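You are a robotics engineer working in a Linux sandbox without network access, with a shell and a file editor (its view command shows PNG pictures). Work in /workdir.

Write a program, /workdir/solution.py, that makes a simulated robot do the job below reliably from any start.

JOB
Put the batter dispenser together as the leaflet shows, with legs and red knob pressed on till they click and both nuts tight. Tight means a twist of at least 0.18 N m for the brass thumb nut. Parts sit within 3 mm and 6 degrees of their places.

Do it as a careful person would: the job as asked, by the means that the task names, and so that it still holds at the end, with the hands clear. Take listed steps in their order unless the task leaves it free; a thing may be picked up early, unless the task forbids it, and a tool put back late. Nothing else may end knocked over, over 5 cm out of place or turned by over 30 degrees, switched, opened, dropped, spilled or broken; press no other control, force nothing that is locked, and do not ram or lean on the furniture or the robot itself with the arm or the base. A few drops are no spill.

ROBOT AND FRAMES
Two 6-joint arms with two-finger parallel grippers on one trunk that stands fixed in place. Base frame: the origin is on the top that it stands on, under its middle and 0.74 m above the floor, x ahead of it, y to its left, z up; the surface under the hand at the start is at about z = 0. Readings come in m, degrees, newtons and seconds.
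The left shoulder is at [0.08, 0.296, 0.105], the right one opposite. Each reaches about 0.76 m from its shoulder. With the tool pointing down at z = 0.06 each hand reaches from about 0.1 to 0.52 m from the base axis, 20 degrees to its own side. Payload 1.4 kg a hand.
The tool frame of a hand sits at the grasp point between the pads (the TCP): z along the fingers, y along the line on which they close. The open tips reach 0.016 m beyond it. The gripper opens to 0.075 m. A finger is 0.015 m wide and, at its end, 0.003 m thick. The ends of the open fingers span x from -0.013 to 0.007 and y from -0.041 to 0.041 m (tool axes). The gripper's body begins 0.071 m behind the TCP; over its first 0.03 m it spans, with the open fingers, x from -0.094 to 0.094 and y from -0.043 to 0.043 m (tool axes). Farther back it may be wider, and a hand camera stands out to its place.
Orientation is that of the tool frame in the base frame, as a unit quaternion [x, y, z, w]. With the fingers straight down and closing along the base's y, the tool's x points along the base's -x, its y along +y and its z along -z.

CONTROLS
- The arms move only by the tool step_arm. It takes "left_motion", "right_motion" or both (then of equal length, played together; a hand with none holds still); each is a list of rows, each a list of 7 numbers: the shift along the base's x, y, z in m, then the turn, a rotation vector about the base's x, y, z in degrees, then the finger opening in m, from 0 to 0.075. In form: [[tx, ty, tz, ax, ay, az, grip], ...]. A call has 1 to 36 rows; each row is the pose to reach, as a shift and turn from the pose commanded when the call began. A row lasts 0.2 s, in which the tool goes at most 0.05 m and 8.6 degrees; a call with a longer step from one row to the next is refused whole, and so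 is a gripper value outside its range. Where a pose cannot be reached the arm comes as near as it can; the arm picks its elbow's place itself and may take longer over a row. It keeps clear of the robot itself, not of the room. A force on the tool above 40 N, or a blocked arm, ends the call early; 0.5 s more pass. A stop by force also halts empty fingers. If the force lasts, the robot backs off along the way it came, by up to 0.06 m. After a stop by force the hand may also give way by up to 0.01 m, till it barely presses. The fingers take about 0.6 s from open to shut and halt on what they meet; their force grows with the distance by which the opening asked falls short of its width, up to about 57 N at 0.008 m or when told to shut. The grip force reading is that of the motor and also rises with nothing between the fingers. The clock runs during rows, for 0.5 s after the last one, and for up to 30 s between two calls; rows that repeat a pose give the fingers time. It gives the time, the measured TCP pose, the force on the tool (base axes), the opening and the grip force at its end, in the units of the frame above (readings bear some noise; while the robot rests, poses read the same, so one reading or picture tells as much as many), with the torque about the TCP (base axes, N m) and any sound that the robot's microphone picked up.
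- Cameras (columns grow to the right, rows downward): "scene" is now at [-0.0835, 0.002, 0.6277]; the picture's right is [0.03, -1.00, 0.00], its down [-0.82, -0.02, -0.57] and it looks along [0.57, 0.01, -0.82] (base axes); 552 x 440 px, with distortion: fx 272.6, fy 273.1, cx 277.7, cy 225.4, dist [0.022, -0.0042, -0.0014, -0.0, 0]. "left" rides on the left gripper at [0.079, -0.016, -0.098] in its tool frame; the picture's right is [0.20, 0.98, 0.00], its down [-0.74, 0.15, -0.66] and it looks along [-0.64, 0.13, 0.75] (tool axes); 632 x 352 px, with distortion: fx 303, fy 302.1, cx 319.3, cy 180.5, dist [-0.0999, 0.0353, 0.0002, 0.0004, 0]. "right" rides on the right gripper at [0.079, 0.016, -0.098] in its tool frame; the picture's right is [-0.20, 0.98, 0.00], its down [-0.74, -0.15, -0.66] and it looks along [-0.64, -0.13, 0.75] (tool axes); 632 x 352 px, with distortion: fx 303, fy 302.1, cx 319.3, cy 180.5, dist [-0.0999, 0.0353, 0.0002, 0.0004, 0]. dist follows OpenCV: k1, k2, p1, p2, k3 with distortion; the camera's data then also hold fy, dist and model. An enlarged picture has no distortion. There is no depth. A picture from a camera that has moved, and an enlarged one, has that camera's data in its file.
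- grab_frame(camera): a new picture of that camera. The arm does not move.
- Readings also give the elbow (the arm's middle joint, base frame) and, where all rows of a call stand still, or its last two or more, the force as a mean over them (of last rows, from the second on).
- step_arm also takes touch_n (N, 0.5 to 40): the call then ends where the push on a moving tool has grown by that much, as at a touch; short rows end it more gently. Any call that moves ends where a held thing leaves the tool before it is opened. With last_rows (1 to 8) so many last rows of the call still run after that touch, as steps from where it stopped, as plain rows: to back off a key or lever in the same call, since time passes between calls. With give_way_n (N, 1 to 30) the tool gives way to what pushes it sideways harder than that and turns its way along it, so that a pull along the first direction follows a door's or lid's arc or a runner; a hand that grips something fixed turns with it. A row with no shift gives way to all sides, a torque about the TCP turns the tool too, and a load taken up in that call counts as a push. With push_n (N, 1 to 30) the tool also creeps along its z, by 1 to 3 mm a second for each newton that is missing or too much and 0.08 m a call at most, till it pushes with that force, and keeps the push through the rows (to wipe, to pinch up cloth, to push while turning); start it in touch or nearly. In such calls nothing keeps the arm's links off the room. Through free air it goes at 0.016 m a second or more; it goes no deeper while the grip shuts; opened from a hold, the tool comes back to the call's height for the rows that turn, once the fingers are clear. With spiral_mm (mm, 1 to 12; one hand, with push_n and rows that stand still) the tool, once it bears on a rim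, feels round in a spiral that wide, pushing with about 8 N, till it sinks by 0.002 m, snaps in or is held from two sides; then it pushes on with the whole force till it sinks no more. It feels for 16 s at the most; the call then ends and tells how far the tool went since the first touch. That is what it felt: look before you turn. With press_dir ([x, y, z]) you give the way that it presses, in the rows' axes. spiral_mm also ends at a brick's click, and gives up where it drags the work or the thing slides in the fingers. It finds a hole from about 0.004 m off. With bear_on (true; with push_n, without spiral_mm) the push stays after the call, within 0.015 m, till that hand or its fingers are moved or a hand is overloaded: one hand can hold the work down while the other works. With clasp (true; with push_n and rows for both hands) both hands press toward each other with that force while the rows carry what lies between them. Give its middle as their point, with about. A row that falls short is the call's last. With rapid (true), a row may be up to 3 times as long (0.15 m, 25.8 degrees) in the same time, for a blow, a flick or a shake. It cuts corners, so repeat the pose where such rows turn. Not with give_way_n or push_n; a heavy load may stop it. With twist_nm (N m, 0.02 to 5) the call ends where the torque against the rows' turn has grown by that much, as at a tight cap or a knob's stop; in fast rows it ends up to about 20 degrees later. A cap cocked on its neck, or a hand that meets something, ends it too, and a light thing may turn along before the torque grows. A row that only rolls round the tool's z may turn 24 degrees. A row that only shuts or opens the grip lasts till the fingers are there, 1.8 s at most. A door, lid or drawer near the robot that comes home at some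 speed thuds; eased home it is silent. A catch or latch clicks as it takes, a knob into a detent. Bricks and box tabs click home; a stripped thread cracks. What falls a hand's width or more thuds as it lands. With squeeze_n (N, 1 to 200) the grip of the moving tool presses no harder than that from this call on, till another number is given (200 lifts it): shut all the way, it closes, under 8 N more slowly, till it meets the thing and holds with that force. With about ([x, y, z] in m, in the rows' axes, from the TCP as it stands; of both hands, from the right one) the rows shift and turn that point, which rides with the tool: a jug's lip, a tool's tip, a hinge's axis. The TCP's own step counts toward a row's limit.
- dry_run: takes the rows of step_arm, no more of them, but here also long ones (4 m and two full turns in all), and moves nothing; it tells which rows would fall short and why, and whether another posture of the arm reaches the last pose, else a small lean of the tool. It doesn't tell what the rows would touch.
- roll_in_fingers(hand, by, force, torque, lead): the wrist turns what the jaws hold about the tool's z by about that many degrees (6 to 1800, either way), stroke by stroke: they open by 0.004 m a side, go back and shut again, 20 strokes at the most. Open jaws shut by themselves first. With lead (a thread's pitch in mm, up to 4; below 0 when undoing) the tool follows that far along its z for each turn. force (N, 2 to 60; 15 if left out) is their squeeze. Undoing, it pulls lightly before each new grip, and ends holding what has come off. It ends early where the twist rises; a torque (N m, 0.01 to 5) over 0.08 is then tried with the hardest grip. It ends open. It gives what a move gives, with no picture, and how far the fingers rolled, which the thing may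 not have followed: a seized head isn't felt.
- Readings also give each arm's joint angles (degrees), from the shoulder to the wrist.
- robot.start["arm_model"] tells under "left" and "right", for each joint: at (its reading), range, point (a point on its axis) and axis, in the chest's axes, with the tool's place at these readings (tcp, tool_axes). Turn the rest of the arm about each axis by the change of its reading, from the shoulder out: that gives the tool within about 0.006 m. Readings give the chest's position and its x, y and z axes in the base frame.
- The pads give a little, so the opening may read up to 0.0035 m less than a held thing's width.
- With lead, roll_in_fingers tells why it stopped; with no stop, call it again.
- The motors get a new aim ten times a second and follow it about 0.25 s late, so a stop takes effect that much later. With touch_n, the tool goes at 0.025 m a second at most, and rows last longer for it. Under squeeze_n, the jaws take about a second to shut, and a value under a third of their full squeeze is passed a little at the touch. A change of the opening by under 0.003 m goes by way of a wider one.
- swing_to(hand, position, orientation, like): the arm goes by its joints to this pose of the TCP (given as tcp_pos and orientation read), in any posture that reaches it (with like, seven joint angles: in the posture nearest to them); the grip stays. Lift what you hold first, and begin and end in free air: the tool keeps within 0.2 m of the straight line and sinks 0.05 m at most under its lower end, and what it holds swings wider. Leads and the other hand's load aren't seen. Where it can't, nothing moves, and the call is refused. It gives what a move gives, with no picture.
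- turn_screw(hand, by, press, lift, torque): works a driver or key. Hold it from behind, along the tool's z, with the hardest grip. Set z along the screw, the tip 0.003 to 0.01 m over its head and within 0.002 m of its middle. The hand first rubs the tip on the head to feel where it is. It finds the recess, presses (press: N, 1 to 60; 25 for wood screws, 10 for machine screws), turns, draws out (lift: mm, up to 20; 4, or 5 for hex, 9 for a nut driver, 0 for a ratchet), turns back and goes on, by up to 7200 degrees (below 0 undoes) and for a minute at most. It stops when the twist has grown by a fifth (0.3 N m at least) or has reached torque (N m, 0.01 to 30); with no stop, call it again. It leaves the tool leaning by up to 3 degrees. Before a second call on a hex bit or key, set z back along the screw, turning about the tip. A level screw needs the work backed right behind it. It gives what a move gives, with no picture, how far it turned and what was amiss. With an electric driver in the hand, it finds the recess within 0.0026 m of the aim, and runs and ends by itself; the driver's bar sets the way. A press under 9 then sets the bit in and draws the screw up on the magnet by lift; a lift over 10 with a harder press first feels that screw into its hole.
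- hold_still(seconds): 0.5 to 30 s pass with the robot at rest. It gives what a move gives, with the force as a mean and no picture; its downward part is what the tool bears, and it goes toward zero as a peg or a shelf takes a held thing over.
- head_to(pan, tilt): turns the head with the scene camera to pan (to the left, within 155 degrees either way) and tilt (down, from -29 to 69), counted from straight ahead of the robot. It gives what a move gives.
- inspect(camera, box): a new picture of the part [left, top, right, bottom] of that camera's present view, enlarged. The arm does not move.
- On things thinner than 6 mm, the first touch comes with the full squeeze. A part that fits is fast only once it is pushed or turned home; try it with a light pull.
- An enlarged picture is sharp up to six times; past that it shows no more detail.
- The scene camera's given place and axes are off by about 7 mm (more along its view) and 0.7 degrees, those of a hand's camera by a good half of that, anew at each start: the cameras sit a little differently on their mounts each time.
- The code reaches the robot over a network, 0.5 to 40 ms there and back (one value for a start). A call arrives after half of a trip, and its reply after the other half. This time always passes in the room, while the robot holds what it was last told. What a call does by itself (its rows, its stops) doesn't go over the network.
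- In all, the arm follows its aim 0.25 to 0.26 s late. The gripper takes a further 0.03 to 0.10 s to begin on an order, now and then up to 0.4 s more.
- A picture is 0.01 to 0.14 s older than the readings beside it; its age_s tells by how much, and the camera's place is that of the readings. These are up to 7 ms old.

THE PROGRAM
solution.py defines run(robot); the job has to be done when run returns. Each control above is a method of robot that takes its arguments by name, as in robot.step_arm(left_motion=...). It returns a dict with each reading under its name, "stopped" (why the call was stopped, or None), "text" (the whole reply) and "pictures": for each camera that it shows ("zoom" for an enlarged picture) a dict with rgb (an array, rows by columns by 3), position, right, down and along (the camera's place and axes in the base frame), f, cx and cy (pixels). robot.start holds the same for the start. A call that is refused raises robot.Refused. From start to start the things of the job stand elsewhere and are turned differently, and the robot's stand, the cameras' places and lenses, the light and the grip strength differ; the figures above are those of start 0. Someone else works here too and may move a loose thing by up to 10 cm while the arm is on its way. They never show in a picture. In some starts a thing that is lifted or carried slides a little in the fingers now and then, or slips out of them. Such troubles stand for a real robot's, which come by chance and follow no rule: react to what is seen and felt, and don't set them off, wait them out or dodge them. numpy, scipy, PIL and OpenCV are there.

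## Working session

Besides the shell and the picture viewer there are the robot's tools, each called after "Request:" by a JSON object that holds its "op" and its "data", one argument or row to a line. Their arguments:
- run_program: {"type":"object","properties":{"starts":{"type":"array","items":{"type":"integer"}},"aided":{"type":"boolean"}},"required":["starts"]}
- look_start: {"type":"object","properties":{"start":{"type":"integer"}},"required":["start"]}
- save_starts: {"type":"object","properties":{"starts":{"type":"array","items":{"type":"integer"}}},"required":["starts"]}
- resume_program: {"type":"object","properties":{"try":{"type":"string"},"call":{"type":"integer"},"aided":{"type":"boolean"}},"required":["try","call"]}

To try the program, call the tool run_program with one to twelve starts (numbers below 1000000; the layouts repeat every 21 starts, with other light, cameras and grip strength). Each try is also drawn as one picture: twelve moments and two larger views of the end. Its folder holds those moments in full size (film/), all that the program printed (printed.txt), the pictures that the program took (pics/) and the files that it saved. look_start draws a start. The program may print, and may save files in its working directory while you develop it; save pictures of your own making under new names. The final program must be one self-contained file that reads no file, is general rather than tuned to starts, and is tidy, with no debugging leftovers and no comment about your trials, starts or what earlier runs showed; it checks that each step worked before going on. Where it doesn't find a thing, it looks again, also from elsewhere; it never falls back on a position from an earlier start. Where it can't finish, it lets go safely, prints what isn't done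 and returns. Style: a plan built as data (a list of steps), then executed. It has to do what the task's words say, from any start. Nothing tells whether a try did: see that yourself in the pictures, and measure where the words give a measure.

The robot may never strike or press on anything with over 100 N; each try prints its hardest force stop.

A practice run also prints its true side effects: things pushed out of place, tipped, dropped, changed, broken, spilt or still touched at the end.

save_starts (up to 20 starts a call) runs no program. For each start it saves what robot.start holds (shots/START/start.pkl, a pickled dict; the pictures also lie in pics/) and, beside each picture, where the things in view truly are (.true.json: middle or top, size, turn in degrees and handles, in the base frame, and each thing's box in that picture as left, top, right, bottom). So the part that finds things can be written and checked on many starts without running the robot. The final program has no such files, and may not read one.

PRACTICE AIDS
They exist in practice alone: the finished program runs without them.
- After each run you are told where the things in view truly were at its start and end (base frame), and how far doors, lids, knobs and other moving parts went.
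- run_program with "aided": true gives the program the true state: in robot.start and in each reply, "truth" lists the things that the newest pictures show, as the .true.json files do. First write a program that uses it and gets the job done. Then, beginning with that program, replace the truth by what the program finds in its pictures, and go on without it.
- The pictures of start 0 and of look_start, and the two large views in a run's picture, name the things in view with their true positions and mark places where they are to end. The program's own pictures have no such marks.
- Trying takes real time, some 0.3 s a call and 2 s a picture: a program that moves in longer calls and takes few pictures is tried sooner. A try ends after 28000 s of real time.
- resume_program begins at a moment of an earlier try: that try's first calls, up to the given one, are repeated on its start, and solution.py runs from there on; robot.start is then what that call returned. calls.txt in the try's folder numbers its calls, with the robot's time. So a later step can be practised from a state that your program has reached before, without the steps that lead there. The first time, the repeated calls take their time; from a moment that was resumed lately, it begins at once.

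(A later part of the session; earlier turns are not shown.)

View /workdir/v/a.png

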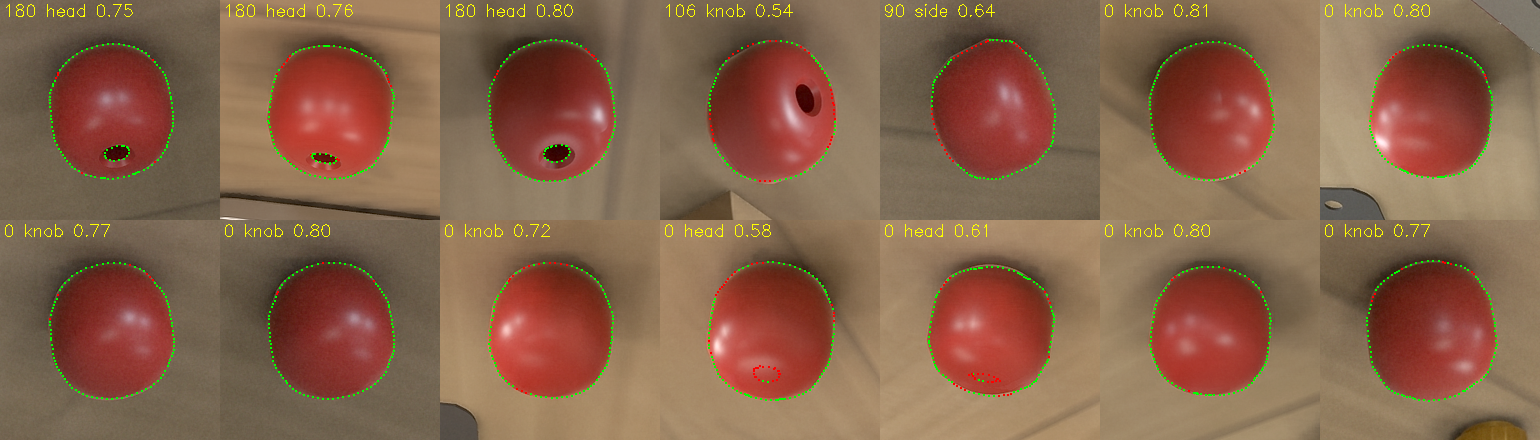

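```bash
cd /workdir && ls && wc -l src/*.py final_v1.py && diff -rq src src_v1
```

```text
__pycache__
build.py
dev
final_v1.py
pics
runs
shots
solution.py
src
src_039
src_v1
start0
tools
v
   181 src/10_geometry.py
   260 src/20_shapes.py
   207 src/30_vision.py
   243 src/40_robot.py
   184 src/50_table.py
    93 src/60_grasps.py
   303 src/70_survey.py
    88 src/75_calibrate.py
    89 src/78_measure.py
   281 src/80_skills.py
   402 src/90_plan.py
  2271 final_v1.py
  4602 total
Files src/20_shapes.py and src_v1/20_shapes.py differ
Files src/50_table.py and src_v1/50_table.py differ
Files src/60_grasps.py and src_v1/60_grasps.py differ
Files src/70_survey.py and src_v1/70_survey.py differ
Files src/80_skills.py and src_v1/80_skills.py differ
Files src/90_plan.py and src_v1/90_plan.py differ
```

```bash
cd /workdir && diff -ru src_v1 src | head -500
```

```text
diff -ru src_v1/20_shapes.py src/20_shapes.py
--- src_v1/20_shapes.py	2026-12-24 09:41:43.966282056 +0000
+++ src/20_shapes.py	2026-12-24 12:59:07.510450885 +0000
@@ -193,8 +193,8 @@
     "bar": [box((-71, 71), (-9.8, 9.8), (0.1, 10.1), dark=True), bore(5.4, 10.1)]
     + [bore(3.5, 10.1, at=(y, 0)) for _, y in STUDS],
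     "nut": [Turned([(3.15, 0.8), (4.2, 0), (9.1, 0), (9.1, 1.9), (12.7, 2.9), (12.7, 12.8), (3.15, 12.8)])],
-    "knob": [Turned([(0, 0), (8.6, 0), (12.7, 3), (14.8, 8), (15, 13), (14.8, 18), (12.9, 22), (8.2, 25), (0, 25)],
-                    crease=0)],
+    "knob": [Turned([(0, 1.4), (3.1, 1.4), (4.4, 0), (8.6, 0), (12.7, 3), (14.8, 8), (15, 13), (14.8, 18),
+                     (12.9, 22), (8.2, 25), (0, 25)], crease=0), bore(3.1, 1.3)],
     "block": [box((-100, 100), (-28, 28), (0, 22))],
     "rest": [Turned([(54, 0), (64, 0), (64, 3), (58, 3), (58, 74), (54, 74)])],
     "leaflet": [Hull([(x, y + d, z) for x in (-210, 210) for y, z in ((-96, 1), (52, 265)) for d in (0, 2)]),
@@ -206,6 +206,8 @@
 FALLEN = {
     "nut on its head": Fallen(pose(UP * 12.8 * MM, rx(180)), pose(UP * 12.5 * MM, ry(80))),
     "nut on its rim": Fallen(pose([0, 7.5 * MM, 12.7 * MM], rx(90)), pose(UP * 3.3 * MM, rx(-45))),
+    "knob on its head": Fallen(pose(UP * 25 * MM, rx(180)), pose(UP * 14.5 * MM, ry(85))),
+    "knob on its side": Fallen(pose([-12.5 * MM, 0, 15 * MM], ry(90)), pose(UP * 9.5 * MM, ry(-70))),
     "bar on its side": Fallen(pose([0, 5.1 * MM, 9.8 * MM], rx(90)), pose(UP * 3.5 * MM, rx(-45))),
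 }
 SHAPES |= {kind: moved(SHAPES[kind.split()[0]], fallen.lies) for kind, fallen in FALLEN.items()}
diff -ru src_v1/50_table.py src/50_table.py
--- src_v1/50_table.py	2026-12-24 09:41:43.966344549 +0000
+++ src/50_table.py	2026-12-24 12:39:47.674030757 +0000
@@ -11,7 +11,7 @@
     once found again it has `strayed`, and may have fallen over."""
 
     def __init__(self, kind, T, fitted=False):
-        self.kind, self.part, self.T, self.fitted = kind, kind, T, fitted
+        self.kind, self.part, self.T, self.taken_at, self.fitted = kind, kind, T, T, fitted
         self.sure, self.strayed, self.tight = True, False, False
 
     def solids(self):
@@ -66,8 +66,8 @@
 
         def carrier(t):
             under = self.all("base" if t.fitted else RIDES_ON.get(t.kind))
-            rides = under and t not in held and lean(t.T) < 20 \
-                and (t.fitted or abs(apply(inv(under[0].T), t.T[:3, 3])[1]) < 0.01 and t.T[2, 3] < 0.02)
+            rides = under and t not in held and (t.fitted or lean(t.T) < 8 and t.T[2, 3] < 0.02
+                                                 and abs(apply(inv(under[0].T), t.T[:3, 3])[1]) < 0.01)
             return under[0] if rides else t
 
         foot = carrier(thing)
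@@ -78,6 +78,14 @@
             t.sure = False
         return Setback(f"the {thing.kind} is not where it was")
 
+    def lose(self, arm):
+        """Notes that a part has slipped out. It may have pushed its stand; a rod may be back in its hole."""
+        thing, arm.held = arm.held, None
+        thing.T, thing.sure = arm.tool() @ arm.grip, False
+        for stand in self.all(RIDES_ON.get(thing.kind)):
+            thing.T = thing.taken_at if stand.kind == "block" else thing.T
+            self.miss(stand)
+
     def clearance(self, arm, qs, opening, without=(), close=(), other=None):
         """Room that an arm and its load have at each of the joint readings, and the room between
         its fingers and the table or the `close` solids, which they are meant to come near."""
diff -ru src_v1/60_grasps.py src/60_grasps.py
--- src_v1/60_grasps.py	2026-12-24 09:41:43.966373755 +0000
+++ src/60_grasps.py	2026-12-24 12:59:07.511325200 +0000
@@ -33,6 +33,8 @@
     "nut on its head": Handling(side_grasps(9.3, (1.5, 0, 10), tilts=(45, 49)), ROUND, 0.026, 0.04, 0.015),
     "nut on its rim": Handling([pose(R=rz(turn)) @ T for T in side_grasps(20.5, (1.5, 0, 10), tilts=TILTS[:8])
                                 for turn in (0, 180)], (0,), 0.012, 0.026, 0.015),
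+    "knob on its head": Handling(side_grasps(13, (0, 0, 8)), ROUND, 0.030, 0.048, 0.015),
+    "knob on its side": Handling(side_grasps(15, (0, 0, 8)), (0, 180), 0.030, 0.048, 0.015),
     "bar on its side": Handling(side_grasps(17.5, (2, 0, 10.5), (-25, 0, 25), TILTS[:8]), (0, 180), 0.01, 0.023, 0.015),
 }
 # Grasps near the ends of the bar, for passing it from hand to hand.
diff -ru src_v1/70_survey.py src/70_survey.py
--- src_v1/70_survey.py	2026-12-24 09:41:43.966358998 +0000
+++ src/70_survey.py	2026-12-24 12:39:01.985241294 +0000
@@ -6,10 +6,12 @@
     "brass": ((-9, -0.05, 0.3), (9, 0.35, 9)),
     "teal": ((-9, -9, -9), (9, -0.4, 9)),
     "grey": ((-0.65, -0.3, -0.5), (9, -0.075, -0.1)),
+    "steel": ((-9, -0.3, -0.6), (9, 0.1, -0.08)),
     "dark": ((-9, -0.3, -9), (-0.6, 0.2, 0.25)),
 }
 # How a thing shows from above: a band of colour round a short line, at some height (millimetres).
-Mark = namedtuple("Mark", "colour height line inner outer turns width")
+# Then the turns to try in a close look, that look's width, and the least likeness that is worth one.
+Mark = namedtuple("Mark", "colour height line inner outer turns width least", defaults=[0.22])
 MARKS = {
     "base": Mark("grey", 10, 0, 0, 85, ROUND, 250),
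     "block": Mark("red", 27, 0, 0, 9, ROUND, 360),
@@ -19,6 +21,7 @@
     "bar": Mark("dark", 7, 62, 0, 10, (-7, 0, 7), 190),
     "nut": Mark("brass", 9, 0, 0, 12, (0,), 70),
     "knob": Mark("red", 14, 0, 0, 14, (0,), 70),
+    "funnel": Mark("steel", 5, 0, 0, 60, ROUND, 320, 0.45),
 }
 CELL = 2.5 * MM
 GRID = np.stack(np.meshgrid(np.arange(-0.04, 0.72, CELL), np.arange(-0.8, 0.8, CELL), indexing="ij"), axis=2)
@@ -26,6 +29,8 @@
 PLUNGER_IN_BLOCK = pose([BLOCK_HOLES[3] * MM, 0, 4 * MM])
 COUNT = {"leg": 3, "nut": 2}
 TOPPLING = ("nut", "bar")
+LEANS = [rz(a) @ ry(tilt) for tilt, step in ((0, 360), (14, 60), (28, 30), (42, 20), (56, 15), (75, 20), (95, 20))
+         for a in range(0, 360, step)]
 ON_TABLE = doubt((15, 15, 5), (0.5, 0.5, 8))
 NOOKS = np.array(list(product(np.arange(0.02, 0.65, 0.025), np.arange(-0.7, 0.71, 0.025), [0.01])))
 SEEN, FOUND = 0.36, 0.42
@@ -104,6 +109,32 @@
     return max(sights.items(), key=lambda item: item[1].score + 0.04 * (item[0] == part) if item[1] else 0)
 
 
+def find_leaning(view, point, blockers):
+    """Finds the funnel near the line of sight to a point, however it leans and whatever it lies on:
+    first its round body, then the turn of its handle. Returns its pose, or None."""
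+    middle, coarse = pose(0.07 * UP), view.shrunk(2)
+    solids = moved(SHAPES["funnel"], inv(middle))
+    body, cover = solids[:1], doubt(10, 6)
+
+    def grounded(T):
+        lowest = ((body[0].p - [0, middle[2, 3]]) @ [-norm(T[:2, 2]), T[2, 2]]).min()
+        return pose(view.floor(T, -lowest)[:3, 3], T[:3, :3])
+
+    def best(picture, starts, reaches, count):
+        sights = [picture.refine(body, T, T, cover, blockers, reaches, 3) for T in starts]
+        return sorted(sights, key=lambda s: -picture.evidence(body, s.T, blockers))[:count]
+
+    guesses = [grounded(pose(point, R)) for R in LEANS]
+    starts = [grounded(T) for guess in guesses for T, _ in coarse.places(body, [guess], 0.05, blockers, 1)]
+    rough = best(coarse, starts, (7, 5, 3), 8)
+    fine = best(view, [T for s in rough for T in view.depths(s.T, 0.02)[:2]], (6, 4, 3, 2), 2)
+    sights = [view.best_turn(solids, s, doubt(5, 3), blockers) for s in fine]
+    sight = max(sights, key=lambda s: view.evidence(solids, s.T, blockers), default=None)
+    if sight is None or sight.score < FOUND:
+        return None
+    return max(sight.T, grounded(sight.T), key=lambda T: T[2, 3]) @ inv(middle)
+
+
 class Survey:
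     """Keeps the table's list of things up to date."""
 
@@ -164,8 +195,8 @@
             like, turns = likeness(view, mark, bare)
             for thing in standing if camera is self.head else ():
                 self.confirm(view, thing, like)
-            blockers = table.blockers(camera)
-            likely = (like > 0.22) & (surroundings(view, bare) > 0.15)
+            blockers = table.blockers(camera, table.all(RIDES_ON.get(kind)))
+            likely = (like > mark.least) & (surroundings(view, bare) > 0.15)
             peaks = np.argwhere(likely & (like >= cv2.dilate(like, np.ones((13, 13), np.uint8))))
             spots = [(np.r_[GRID[i, j], mark.height * MM], turns[i, j])
                      for i, j in sorted(peaks, key=lambda p: -like[p[0], p[1]])[:40]]
@@ -177,7 +208,8 @@
         """Notes that a loose thing has gone if its mark is plainly missing from its place."""
         table = self.table
         group = table.group(thing)
-        if thing.T[2, 3] > 0.005 or thing.kind == "block" and not any(t.kind == "plunger" for t in group):
+        unmarked = thing.kind == "funnel" or thing.kind == "block" and not any(t.kind == "plunger" for t in group)
+        if unmarked or thing.T[2, 3] > 0.005:
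             return
         point = (thing.T @ PLUNGER_IN_BLOCK if thing.kind == "block" else thing.T)[:3, 3] + 0.02 * UP
         uv = view.pixel(apply(inv(view.T), point))
@@ -191,6 +223,8 @@
 
     def examine(self, camera, kind, point, turn):
         """Takes a close look at a spot and lists the thing if it is there."""
+        if kind == "funnel":
+            return self.find_dropped_funnel(camera, point)
         table, mark = self.table, MARKS[kind]
         view = camera.look(point, mark.width * MM)
         gone = sorted((t for t in table.all(kind) if not t.sure), key=lambda t: norm(t.T[:3, 3] - point))
@@ -221,7 +255,9 @@
             table.things += [Thing("plunger", thing.T @ PLUNGER_IN_BLOCK)]
             table.things += [Thing("leg", thing.T @ T) for T in LEGS_IN_BLOCK]
             self.find_leaflet()
-        elif laden:
+        elif laden and not self.find_funnel(camera, thing):
+            table.miss(thing)
+        elif kind == "rest" and self.missing(["funnel"]):
             self.find_funnel(camera, thing)
 
     def level_head(self, view, sight, T):
@@ -234,7 +270,7 @@
         self.table.all("base")[0].T = pose((step @ sight.T)[:3, 3] * [1, 1, 0], T[:3, :3])
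 
     def find_funnel(self, camera, rest):
-        """Finds which way the funnel is turned on its rest."""
+        """Finds which way the funnel is turned on its rest; tells whether it is there."""
         table = self.table
         view = camera.look(rest.T[:3, 3] + 0.09 * UP, 0.3)
         cover = doubt(5, (1, 1, 8))
@@ -243,8 +279,16 @@
         if sight:
             table.things = [t for t in table.things if t.kind != "funnel"]
             table.things.append(Thing("funnel", pose(rest.T[:3, 3], rz(heading(sight.T[:3, 0])))))
-        else:
-            table.miss(rest)
+        return bool(sight)
+
+    def find_dropped_funnel(self, camera, point):
+        """Looks for a missing funnel at a spot, if it can have rolled there."""
+        for funnel in self.table.all("funnel", False):
+            if norm(funnel.T[:2, 3] - point[:2]) < 0.4:
+                view = camera.look(point, MARKS["funnel"].width * MM)
+                T = find_leaning(view, point, self.table.blockers(camera))
+                if T is not None:
+                    funnel.T, funnel.sure = T, True
 
     def find_leaflet(self):
         """The leaflet stands somewhere behind the block, facing the robot."""
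diff -ru src_v1/80_skills.py src/80_skills.py
--- src_v1/80_skills.py	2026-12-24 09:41:43.966414190 +0000
+++ src/80_skills.py	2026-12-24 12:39:01.987096180 +0000
@@ -12,7 +12,8 @@
     group = [thing] if thing.fitted else table.group(thing)
     solids = [s.moved(inv(thing.T)) for t in group for s in t.solids()]
     round_, first = len(group) == 1 and thing.kind in ROUND_PARTS, mm > 5
-    cover = doubt((mm, mm, min(0.6 * mm, 6)), (0.5, 0.5, 0.1 if round_ else min(mm / 2, 5)))
+    leaning, turn = thing.kind == "funnel" and lean(thing.T) > 0.1, min(mm / 2, 5)
+    cover = doubt(mm, turn) if leaning else doubt((mm, mm, min(0.6 * mm, 6)), (0.5, 0.5, 0.1 if round_ else turn))
     guesses = turned(thing.T, (0, -8, 8, -16, 16) if first and thing.kind not in ROUND_PARTS else (0,))
     blockers = table.blockers(arm, group)
     sight = view.locate(solids, guesses, cover, 3 * mm * MM, blockers, 5)
@@ -21,7 +22,8 @@
         sight = view.best_turn(solids, sight, cover, blockers)
         seen = sight.score > FOUND and abs(between(thing.T, sight.T)[5]) < 25
     if seen:
-        level = thing.T if thing.fitted else shifted(thing.T, between(thing.T, sight.T) * [1, 1, 0, 0, 0, 1])
+        free = [1, 1, 0, leaning, leaning, 1]
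+        level = thing.T if thing.fitted else shifted(thing.T, between(thing.T, sight.T) * free)
         arm.local, move = level @ inv(sight.T) @ arm.local, level @ inv(thing.T)
         for t in group:
             t.T = move @ t.T
@@ -66,6 +68,8 @@
     for stage, (spreads, backs) in enumerate(stages):
         seen = thing.sure and any(spot(table, arm, thing, (thing.T @ grasp)[:3, 3], mm) for mm in spreads)
         if not thing.sure or stage in needed and not seen:
+            if stage == 2 and not thing.fitted:
+                arm.barred.append(arm.q())  # the fingers may have pushed it on this way in
             raise table.miss(thing)
         for back in backs:
             arm.shift(backed(thing.T @ grasp, back))
@@ -80,7 +84,7 @@
         let_go(arm, thing.kind)
         raise table.miss(thing)
     off = untwist(inv(arm.tool()) @ thing.T @ grasp)
-    arm.held, arm.grip = thing, twist(off * [1, 0, 1, 0, 1, 0]) @ inv(grasp)
+    thing.taken_at, arm.held, arm.grip = thing.T, thing, twist(off * [1, 0, 1, 0, 1, 0]) @ inv(grasp)
 
 
 def take_over(table, giver, hold):
diff -ru src_v1/90_plan.py src/90_plan.py
--- src_v1/90_plan.py	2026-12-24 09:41:43.966428064 +0000
+++ src/90_plan.py	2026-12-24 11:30:57.904939698 +0000
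@@ -262,7 +262,7 @@
         """After a setback, notes what has left the fingers and frees an arm that has fallen short."""
         for arm in self.rig.arms:
             if arm.held and not holds(arm, arm.held.kind):
-                arm.held.sure, arm.held = False, None
+                self.table.lose(arm)
             if arm.balked:
                 with suppress(*TROUBLE):
                     arm.retreat()
```

```bash
cd /workdir && cp final_v1.py solution.py && cat src/70_survey.py src/60_grasps.py
```

```text
# ---------------------------------------------------------------- finding things

# Colours as bounds on brightness, red over green and green over blue (logarithms, less the table's).
COLOURS = {
    "red": ((-9, 0.4, -9), (9, 9, 9)),
    "brass": ((-9, -0.05, 0.3), (9, 0.35, 9)),
    "teal": ((-9, -9, -9), (9, -0.4, 9)),
    "grey": ((-0.65, -0.3, -0.5), (9, -0.075, -0.1)),
    "steel": ((-9, -0.3, -0.6), (9, 0.1, -0.08)),
    "dark": ((-9, -0.3, -9), (-0.6, 0.2, 0.25)),
}
# How a thing shows from above: a band of colour round a short line, at some height (millimetres).
# Then the turns to try in a close look, that look's width, and the least likeness that is worth one.
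Mark = namedtuple("Mark", "colour height line inner outer turns width least", defaults=[0.22])
MARKS = {
    "base": Mark("grey", 10, 0, 0, 85, ROUND, 250),
    "block": Mark("red", 27, 0, 0, 9, ROUND, 360),
    "rest": Mark("teal", 25, 0, 0, 40, (0,), 260),
    "ring": Mark("dark", 8, 0, 52, 63, ROUND, 200),
    "cup": Mark("grey", 20, 0, 0, 28, (0,), 100),
    "bar": Mark("dark", 7, 62, 0, 10, (-7, 0, 7), 190),
    "nut": Mark("brass", 9, 0, 0, 12, (0,), 70),
    "knob": Mark("red", 14, 0, 0, 14, (0,), 70),
    "funnel": Mark("steel", 5, 0, 0, 60, ROUND, 320, 0.45),
}
CELL = 2.5 * MM
GRID = np.stack(np.meshgrid(np.arange(-0.04, 0.72, CELL), np.arange(-0.8, 0.8, CELL), indexing="ij"), axis=2)
LEGS_IN_BLOCK = [pose([x * MM, 0, 10 * MM]) for x in BLOCK_HOLES[:3]]
PLUNGER_IN_BLOCK = pose([BLOCK_HOLES[3] * MM, 0, 4 * MM])
COUNT = {"leg": 3, "nut": 2}
TOPPLING = ("nut", "bar")
LEANS = [rz(a) @ ry(tilt) for tilt, step in ((0, 360), (14, 60), (28, 30), (42, 20), (56, 15), (75, 20), (95, 20))
         for a in range(0, 360, step)]
ON_TABLE = doubt((15, 15, 5), (0.5, 0.5, 8))
NOOKS = np.array(list(product(np.arange(0.02, 0.65, 0.025), np.arange(-0.7, 0.71, 0.025), [0.01])))
SEEN, FOUND = 0.36, 0.42


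def from_above(view, height):
    """The view's colours on the level grid at a height; NaN where the view doesn't reach."""
    c = apply(inv(view.T), np.dstack([GRID, np.full(GRID.shape[:2], height)]))
    uv = np.where(c[..., 2:] > 0.02, view.pixel(c), -9).astype(np.float32)
    r, g, b = cv2.split(np.log(view.rgb.astype(np.float32) + 8))
    return cv2.remap(np.dstack([(r + g + b) / 3, r - g, g - b]), uv[..., 0], uv[..., 1], cv2.INTER_LINEAR,
                     borderValue=(np.nan,) * 3)


def bare_table(view, blockers):
    """The table's colour, from the free spots nearest to its middle; None if the view shows too few."""
    points = np.pad(GRID[::8, ::8].reshape(-1, 2), ((0, 0), (0, 1)), constant_values=MM)
    colours, away = from_above(view, 0)[::8, ::8].reshape(-1, 3), points - [0.32, 0, 0]
    free = ~np.isnan(colours[:, 0]) & (abs(away) < [0.3, 0.65, 1]).all(1)
    for s in blockers:
        free[free] = ~s.hides(points[free], view.T[:3, 3])
    nearest = np.argsort(norm(away[free], axis=1))[:free.sum() // 2]
    return np.median(colours[free][nearest], axis=0) if len(nearest) > 15 else None


def likeness(view, mark, bare):
    """How much each cell of the grid looks like the middle of a mark, and at which turn."""
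    colours = from_above(view, mark.height * MM) - bare
    low, high = COLOURS[mark.colour]
    mask = ((colours > low) & (colours < high)).all(2).astype(np.float32)
    ticks = np.arange(-50, 51) * CELL / MM
    turns, maps = range(0, 180, 10) if mark.line else (0,), []
    for turn in turns:
        x, y = np.moveaxis(np.stack(np.meshgrid(ticks, ticks, indexing="ij"), axis=2) @ rz(turn)[:2, :2], 2, 0)
        d = np.hypot((abs(x) - mark.line).clip(0), y)
        out = np.maximum(d - mark.outer, mark.inner - d)
        band, flank = out <= 0, (out > 5 + mark.outer / 6) & (out < 18 + mark.outer / 6)
        maps.append(cv2.filter2D(mask, -1, band / band.sum() - flank / flank.sum()))
    return np.max(maps, axis=0), np.array(turns)[np.argmax(maps, axis=0)]


def surroundings(view, bare):
    """How much of what lies round each cell of the grid is bare table."""
    return cv2.blur((abs(from_above(view, 0) - bare) < (0.45, 0.12, 0.15)).all(2).astype(np.float32), (81, 81))


def hidden(point, eye, blockers):
    return any(s.hides(np.array([point]), eye)[0] for s in blockers)


def shown(view, points, blockers, far):
    """Which of the points lie in plain view, with some room round them, no farther off than `far`."""
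    eye, c = view.T[:3, 3], apply(inv(view.T), points)
    uv = view.pixel(c)
    plain = (c[:, 2] > 0.02) & (norm(c, axis=1) < far) & (uv > 20).all(1) & (uv < view.size - 20).all(1)
    for s, turn in product(blockers, (0, 120, 240)):
        plain[plain] = ~s.hides(points[plain] + 0.012 * rz(turn)[0], eye)
    return plain


def find_turned(view, solids, guesses, cover, reach, blockers):
    """Finds something that may be turned any way: first its place, then, from there, its turn again.
    Returns None if it is not there, or too much of it is hidden to tell."""
    sight = view.locate(solids, guesses, cover, reach, blockers, tries=5)
    if len(guesses) == len(ROUND) and sight.score > 0.25:
        sight = view.best_turn(solids, sight, cover, blockers)
    shown, whole = (len(view.outline(solids, sight.T, b).point) for b in (blockers, ()))
    return sight if sight.score > FOUND and shown > 0.45 * whole else None


def find_lying(view, part, T, cover, reach, blockers):
    """Tries each way in which a part may lie near pose T; returns the likeliest kind and its sight."""
    kinds = [part] + [kind for kind in FALLEN if kind.startswith(part)]
    sights = {kind: find_turned(view, SHAPES[kind], turned(T, ROUND if "rim" in kind else MARKS[part].turns), cover,
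                                reach, blockers) for kind in kinds}
    return max(sights.items(), key=lambda item: item[1].score + 0.04 * (item[0] == part) if item[1] else 0)


def find_leaning(view, point, blockers):
    """Finds the funnel near the line of sight to a point, however it leans and whatever it lies on:
    first its round body, then the turn of its handle. Returns its pose, or None."""
    middle, coarse = pose(0.07 * UP), view.shrunk(2)
    solids = moved(SHAPES["funnel"], inv(middle))
    body, cover = solids[:1], doubt(10, 6)

    def grounded(T):
        lowest = ((body[0].p - [0, middle[2, 3]]) @ [-norm(T[:2, 2]), T[2, 2]]).min()
        return pose(view.floor(T, -lowest)[:3, 3], T[:3, :3])

    def best(picture, starts, reaches, count):
        sights = [picture.refine(body, T, T, cover, blockers, reaches, 3) for T in starts]
        return sorted(sights, key=lambda s: -picture.evidence(body, s.T, blockers))[:count]

    guesses = [grounded(pose(point, R)) for R in LEANS]
    starts = [grounded(T) for guess in guesses for T, _ in coarse.places(body, [guess], 0.05, blockers, 1)]
    rough = best(coarse, starts, (7, 5, 3), 8)
    fine = best(view, [T for s in rough for T in view.depths(s.T, 0.02)[:2]], (6, 4, 3, 2), 2)
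    sights = [view.best_turn(solids, s, doubt(5, 3), blockers) for s in fine]
    sight = max(sights, key=lambda s: view.evidence(solids, s.T, blockers), default=None)
    if sight is None or sight.score < FOUND:
        return None
    return max(sight.T, grounded(sight.T), key=lambda T: T[2, 3]) @ inv(middle)


class Survey:
    """Keeps the table's list of things up to date."""

    def __init__(self, table):
        self.table, self.head = table, table.rig.head

    def missing(self, kinds):
        return [kind for kind in kinds if sum(t.sure for t in self.table.all(kind)) < COUNT.get(kind, 1)]

    def glance(self):
        self.sweep(self.head, self.head.turn(0))

    def update(self, wanted):
        """Looks over the table, and with the hands' cameras too while some of the wanted things are missing."""
        table = self.table
        ready = [arm for arm in table.rig.arms if arm.records]
        for arm in ready:
            if self.missing(wanted):
                self.sweep(arm, arm.whole())
        if ready and not self.missing(wanted):
            return
        for arm in table.rig.arms:
            table.park(arm)
        nooks = unseen = NOOKS[gaps(np.pad(NOOKS, ((0, 0), (0, 1))), table.blockers(self.head)) > 0.015]
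        for pan in (0, 35, -35):
            view = self.head.turn(pan)
            self.sweep(self.head, view)
            if not self.missing([*MARKS, *wanted]):
                return
            unseen = unseen[~shown(view, unseen, table.blockers(self.head), 1.2)]
        for points, arm in product((unseen, nooks), ready[::-1]):
            self.search(arm, points[points[:, 1] * arm.side > -0.05], wanted)

    def search(self, arm, points, wanted):
        """Takes a hand's camera round until it has seen the points of the table, the largest patches first."""
        table = self.table
        while len(points) and self.missing(wanted):
            apart = norm(points[:, None] - points, axis=2)
            i = (apart < 0.12).sum(1).argmax()
            point, points = points[i], points[apart[i] > 0.04]
            found = viewpoints(arm, point, (0, 40, -40, 80, -80, 120, -120), (0, 35, -35), (0.4, 0.3, 0.23))
            q = next((q for q in found if has_view(table, arm, q, point)), None)
            if q is not None:
                table.go(arm, q)
                view = arm.whole()
                self.sweep(arm, view)
                points = points[~shown(view, points, table.blockers(arm), 0.55)]
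        table.park(arm)

    def sweep(self, camera, view):
        """Notes which things have left their places in this view, and looks for those that are missing."""
        table = self.table
        bare = bare_table(view, table.blockers(camera))
        for kind, mark in MARKS.items():
            standing = [t for t in table.all(kind, False) if t.sure and all(t is not a.held for a in table.rig.arms)]
            if bare is None or not (standing and camera is self.head or self.missing([kind])):
                continue
            like, turns = likeness(view, mark, bare)
            for thing in standing if camera is self.head else ():
                self.confirm(view, thing, like)
            blockers = table.blockers(camera, table.all(RIDES_ON.get(kind)))
            likely = (like > mark.least) & (surroundings(view, bare) > 0.15)
            peaks = np.argwhere(likely & (like >= cv2.dilate(like, np.ones((13, 13), np.uint8))))
            spots = [(np.r_[GRID[i, j], mark.height * MM], turns[i, j])
                     for i, j in sorted(peaks, key=lambda p: -like[p[0], p[1]])[:40]]
            for point, turn in [s for s in spots if not hidden(s[0], view.T[:3, 3], blockers)][:6]:
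                if self.missing([kind]) and all(norm(t.T[:2, 3] - point[:2]) > 0.02 for t in table.all(kind) if t.sure):
                    self.examine(camera, kind, point, turn)

    def confirm(self, view, thing, like):
        """Notes that a loose thing has gone if its mark is plainly missing from its place."""
        table = self.table
        group = table.group(thing)
        unmarked = thing.kind == "funnel" or thing.kind == "block" and not any(t.kind == "plunger" for t in group)
        if unmarked or thing.T[2, 3] > 0.005:
            return
        point = (thing.T @ PLUNGER_IN_BLOCK if thing.kind == "block" else thing.T)[:3, 3] + 0.02 * UP
        uv = view.pixel(apply(inv(view.T), point))
        blockers = table.blockers(self.head, group)
        sides = [point + MARKS[thing.part].outer * MM * rz(a)[0] for a in (0, 90, 180, 270)]
        if (uv < 10).any() or (uv > view.size - 10).any() or any(hidden(p, view.T[:3, 3], blockers) for p in sides):
            return
        near = norm(GRID - point[:2], axis=2) < (0.06 if thing.kind == "rest" else 0.012)
        if near.any() and like[near].max() < 0.2:
            table.miss(thing)

    def examine(self, camera, kind, point, turn):
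        """Takes a close look at a spot and lists the thing if it is there."""
        if kind == "funnel":
            return self.find_dropped_funnel(camera, point)
        table, mark = self.table, MARKS[kind]
        view = camera.look(point, mark.width * MM)
        gone = sorted((t for t in table.all(kind) if not t.sure), key=lambda t: norm(t.T[:3, 3] - point))
        group = table.group(gone[0]) if gone else [Thing(kind, pose(), kind == "base")]
        thing, origin = group[0], pose([-BLOCK_HOLES[3] * MM * (kind == "block"), 0, 0])
        solids = [s.moved(inv(thing.T)) for t in group if t.kind != "funnel" or t.fitted for s in t.solids()]
        laden = kind == "rest" and (len(group) > 1 or not table.all("funnel"))
        if kind == "block" and not gone:
            solids += moved(SHAPES["plunger"], PLUNGER_IN_BLOCK)
        elif laden:
            solids += SHAPES["funnel"][:1]
        start, blockers = pose(point * [1, 1, 0], rz(turn)), table.blockers(camera)
        reach = 0.012 + mark.outer * MM * (1 if kind == "rest" else 0.15)
        if gone and kind in TOPPLING:
            thing.kind, sight = find_lying(view, kind, start, ON_TABLE, reach, blockers)
        else:
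            sight = find_turned(view, moved(solids, origin), turned(start, mark.turns), ON_TABLE, reach, blockers)
        if not sight:
            return
        move = view.floor(sight.T) @ origin @ inv(thing.T)
        for t in group:
            t.T, t.sure, t.strayed = move @ t.T, True, bool(gone)
        if not gone:
            table.things.append(thing)
        if kind == "base" and not gone:
            self.level_head(view, sight, thing.T)
        elif kind == "block" and not gone:
            table.things += [Thing("plunger", thing.T @ PLUNGER_IN_BLOCK)]
            table.things += [Thing("leg", thing.T @ T) for T in LEGS_IN_BLOCK]
            self.find_leaflet()
        elif laden and not self.find_funnel(camera, thing):
            table.miss(thing)
        elif kind == "rest" and self.missing(["funnel"]):
            self.find_funnel(camera, thing)

    def level_head(self, view, sight, T):
        """Corrects the scene camera's pose so that the base stands level on the table."""
        cover = carried(doubt((5, 5, 7), 0.5), inv(sight.T) @ view.T)
        free = doubt((100, 100, 0.3), (0.05, 0.05, 10))
        gain = cover @ np.linalg.inv(cover + free + np.linalg.inv(sight.info) * 4)
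        step = sight.T @ twist(gain @ untwist(inv(sight.T) @ T)) @ inv(sight.T)
        self.head.error = inv(self.head.given) @ step @ view.T
        self.table.all("base")[0].T = pose((step @ sight.T)[:3, 3] * [1, 1, 0], T[:3, :3])

    def find_funnel(self, camera, rest):
        """Finds which way the funnel is turned on its rest; tells whether it is there."""
        table = self.table
        view = camera.look(rest.T[:3, 3] + 0.09 * UP, 0.3)
        cover = doubt(5, (1, 1, 8))
        blockers = table.blockers(camera, table.all("funnel"))
        sight = find_turned(view, SHAPES["funnel"], turned(rest.T, ROUND), cover, 0.006, blockers)
        if sight:
            table.things = [t for t in table.things if t.kind != "funnel"]
            table.things.append(Thing("funnel", pose(rest.T[:3, 3], rz(heading(sight.T[:3, 0])))))
        return bool(sight)

    def find_dropped_funnel(self, camera, point):
        """Looks for a missing funnel at a spot, if it can have rolled there."""
        for funnel in self.table.all("funnel", False):
            if norm(funnel.T[:2, 3] - point[:2]) < 0.4:
                view = camera.look(point, MARKS["funnel"].width * MM)
                T = find_leaning(view, point, self.table.blockers(camera))
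                if T is not None:
                    funnel.T, funnel.sure = T, True

    def find_leaflet(self):
        """The leaflet stands somewhere behind the block, facing the robot."""
        table = self.table
        behind = table.all("block")[0].T[:3, 3] + [0.18, 0.07, 0]
        view = self.head.look(behind + 0.1 * UP, 0.8)
        guesses = [pose(behind + [0, y, 0], rz(-90 + turn)) for y in (-0.1, 0, 0.1) for turn in (-5, 0, 5)]
        sight = view.locate(SHAPES["leaflet"], guesses, doubt((60, 60, 5), (0.5, 0.5, 5)), 0.07, tries=6)
        if sight.score > SEEN:
            table.things = [t for t in table.things if t.kind != "leaflet"] + [Thing("leaflet", view.floor(sight.T))]


# ---------------------------------------------------------------- choosing grasps

Handling = namedtuple("Handling", "grasps turns width opening lift")
Site = namedtuple("Site", "T lift")
Hold = namedtuple("Hold", "merit arm grasp turns")
ROUND = range(0, 360, 10)
TILTS = (-24, -12, 0, 12, 20, 28, 34, 40, 45, 49, 54, 60, 68)
BACK_OFF = pose([0, 0, -0.045])


def side_grasps(height, pad, offsets=(0,), tilts=TILTS):
    """Tool poses, in a part's frame, that take it from both sides."""
    return [tool_pose(np.array([x, 0, height]) * MM, 0, tilt, np.array(pad) * MM) for x in offsets for tilt in tilts]


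def wall_grasps(radius, height, pad, angles):
    """Tool poses that pinch a round wall."""
    return [tool_pose(rz(a) @ [radius * MM, 0, height * MM], a + way, tilt, np.array(pad) * MM)
            for a in angles for way in (90, -90) for tilt in TILTS]


HANDLING = {
    "cup": Handling(side_grasps(24, (0, 0, 6)), ROUND, 0.054, OPEN, 0.015),
    "leg": Handling(side_grasps(62, (-3, 0, 2)), ROUND, 0.012, 0.024, 0.03),
    "ring": Handling(wall_grasps(57.5, 9.3, (2, 0, 10.5), (28, 45, 62, 118, 133, 148, 163, 178, 232, 247, 262,
                                                          277, 292, 307)), (0,), 0.009, 0.026, 0.02),
    "funnel": Handling(wall_grasps(51.4, 108, (0, 0, 5), (20, 35, 50, 62, 118, 130, 145, 160, 180, 200, 215, 230,
                                                         242, 298, 310, 325, 340)), (0,), 0.002, 0.022, 0.09),
    "plunger": Handling(side_grasps(127, (-1, 0, 4)), ROUND, 0.010, 0.024, 0.035),
    "bar": Handling(side_grasps(9, (2, 0, 10.5), (-55, -25, 0, 25)), (0, 180), 0.020, 0.044, 0.015),
    "nut": Handling(side_grasps(10.3, (1.5, 0, 10)), ROUND, 0.026, 0.044, 0.015),
    "knob": Handling(side_grasps(13, (0, 0, 8)), ROUND, 0.030, 0.048, 0.015),
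    "nut on its head": Handling(side_grasps(9.3, (1.5, 0, 10), tilts=(45, 49)), ROUND, 0.026, 0.04, 0.015),
    "nut on its rim": Handling([pose(R=rz(turn)) @ T for T in side_grasps(20.5, (1.5, 0, 10), tilts=TILTS[:8])
                                for turn in (0, 180)], (0,), 0.012, 0.026, 0.015),
    "knob on its head": Handling(side_grasps(13, (0, 0, 8)), ROUND, 0.030, 0.048, 0.015),
    "knob on its side": Handling(side_grasps(15, (0, 0, 8)), (0, 180), 0.030, 0.048, 0.015),
    "bar on its side": Handling(side_grasps(17.5, (2, 0, 10.5), (-25, 0, 25), TILTS[:8]), (0, 180), 0.01, 0.023, 0.015),
}
# Grasps near the ends of the bar, for passing it from hand to hand.
GIVING = side_grasps(9, (2, 0, 10.5), (-55,), (20, 28, 34, 40, 45))
TAKING = side_grasps(6, (2, 0, 8), (-37, -25), (49, 54, 60, 68, 76))


def tilt_of(grasp):
    return np.degrees(np.arctan2(-grasp[2, 0], -grasp[2, 2]))


def rate(table, arm, thing, site, grasps, turns):
    """Merit of each grasp of a thing at a site, for each turn about its axis; below 0 it can't be done."""
    merit, cells, qs = np.full((len(grasps), len(turns)), -1.0), [], []
    for i, grasp in enumerate(grasps):
        for j, turn in enumerate(turns):
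            at = site.T @ pose(R=rz(turn)) @ grasp
            if slack(arm.solve(at)) > 3:
                way = [arm.solve(P) for P in (at, at @ BACK_OFF, raised(at, site.lift))]
                if min(map(slack, way)) > 3:
                    cells.append((i, j))
                    qs += way
    if cells:
        close = [t for t in table.things if t is not thing and (t.fitted or t.kind in ("block", "rest"))]
        solids, handling = [s for t in close for s in t.solids()], HANDLING[thing.kind]
        room, fine = table.clearance(arm, qs, handling.opening, close + [thing],
                                     solids + moved(SHAPES[thing.kind], site.T), parked(table.rig.other(arm)))
        room, fine, spare = (np.reshape(v, (-1, 3)).min(1) for v in (room, fine, [*map(slack, qs)]))
        shut = np.array([arm.balls(q, handling.width)[1][:2 * len(FINGER_BALLS)] for q in qs[::3]])
        fine = np.minimum(fine, gaps(shut, solids).min(1))
        worst = np.min([(room - 3 * MM) / (12 * MM), (fine - 0.3 * MM) / MM, (spare - 3) / 8], axis=0)
        tilt = np.array([tilt_of(grasps[i]) for i, _ in cells])
        bonus = spare.clip(0, 40) / 400 + 3 * room.clip(0, 0.04) + (70 - abs(tilt - 10)) / 200
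        trust = np.reshape([*map(arm.trust, qs)], (-1, 3)).min(1)
        merit[tuple(np.transpose(cells))] = np.where(worst > 0, worst.clip(0, 1) * (0.7 + bonus) * trust, -1)
    return merit


def best_hold(table, thing, sites, arms, grasps=None):
    """The arm and grasp that serve best at all the sites, with the turn to take at each."""
    grasps, turns = grasps or HANDLING[thing.kind].grasps, HANDLING[thing.kind].turns
    best = Hold(0, None, None, None)
    for arm in arms:
        left, merits = np.arange(len(grasps)), []
        for site in sites:
            merits.append(np.full((len(grasps), len(turns)), -1.0))
            merits[-1][left] = rate(table, arm, thing, site, [grasps[i] for i in left], turns)
            left = left[merits[-1][left].max(1) > 0]
        each = np.max(merits, axis=2)
        total = 0.8 * each.min(0) + 0.2 * each.mean(0)
        i = total.argmax()
        if each[:, i].min() > 0 and total[i] > best.merit:
            best = Hold(total[i], arm, grasps[i], [turns[m[i].argmax()] for m in merits])
    return best
```

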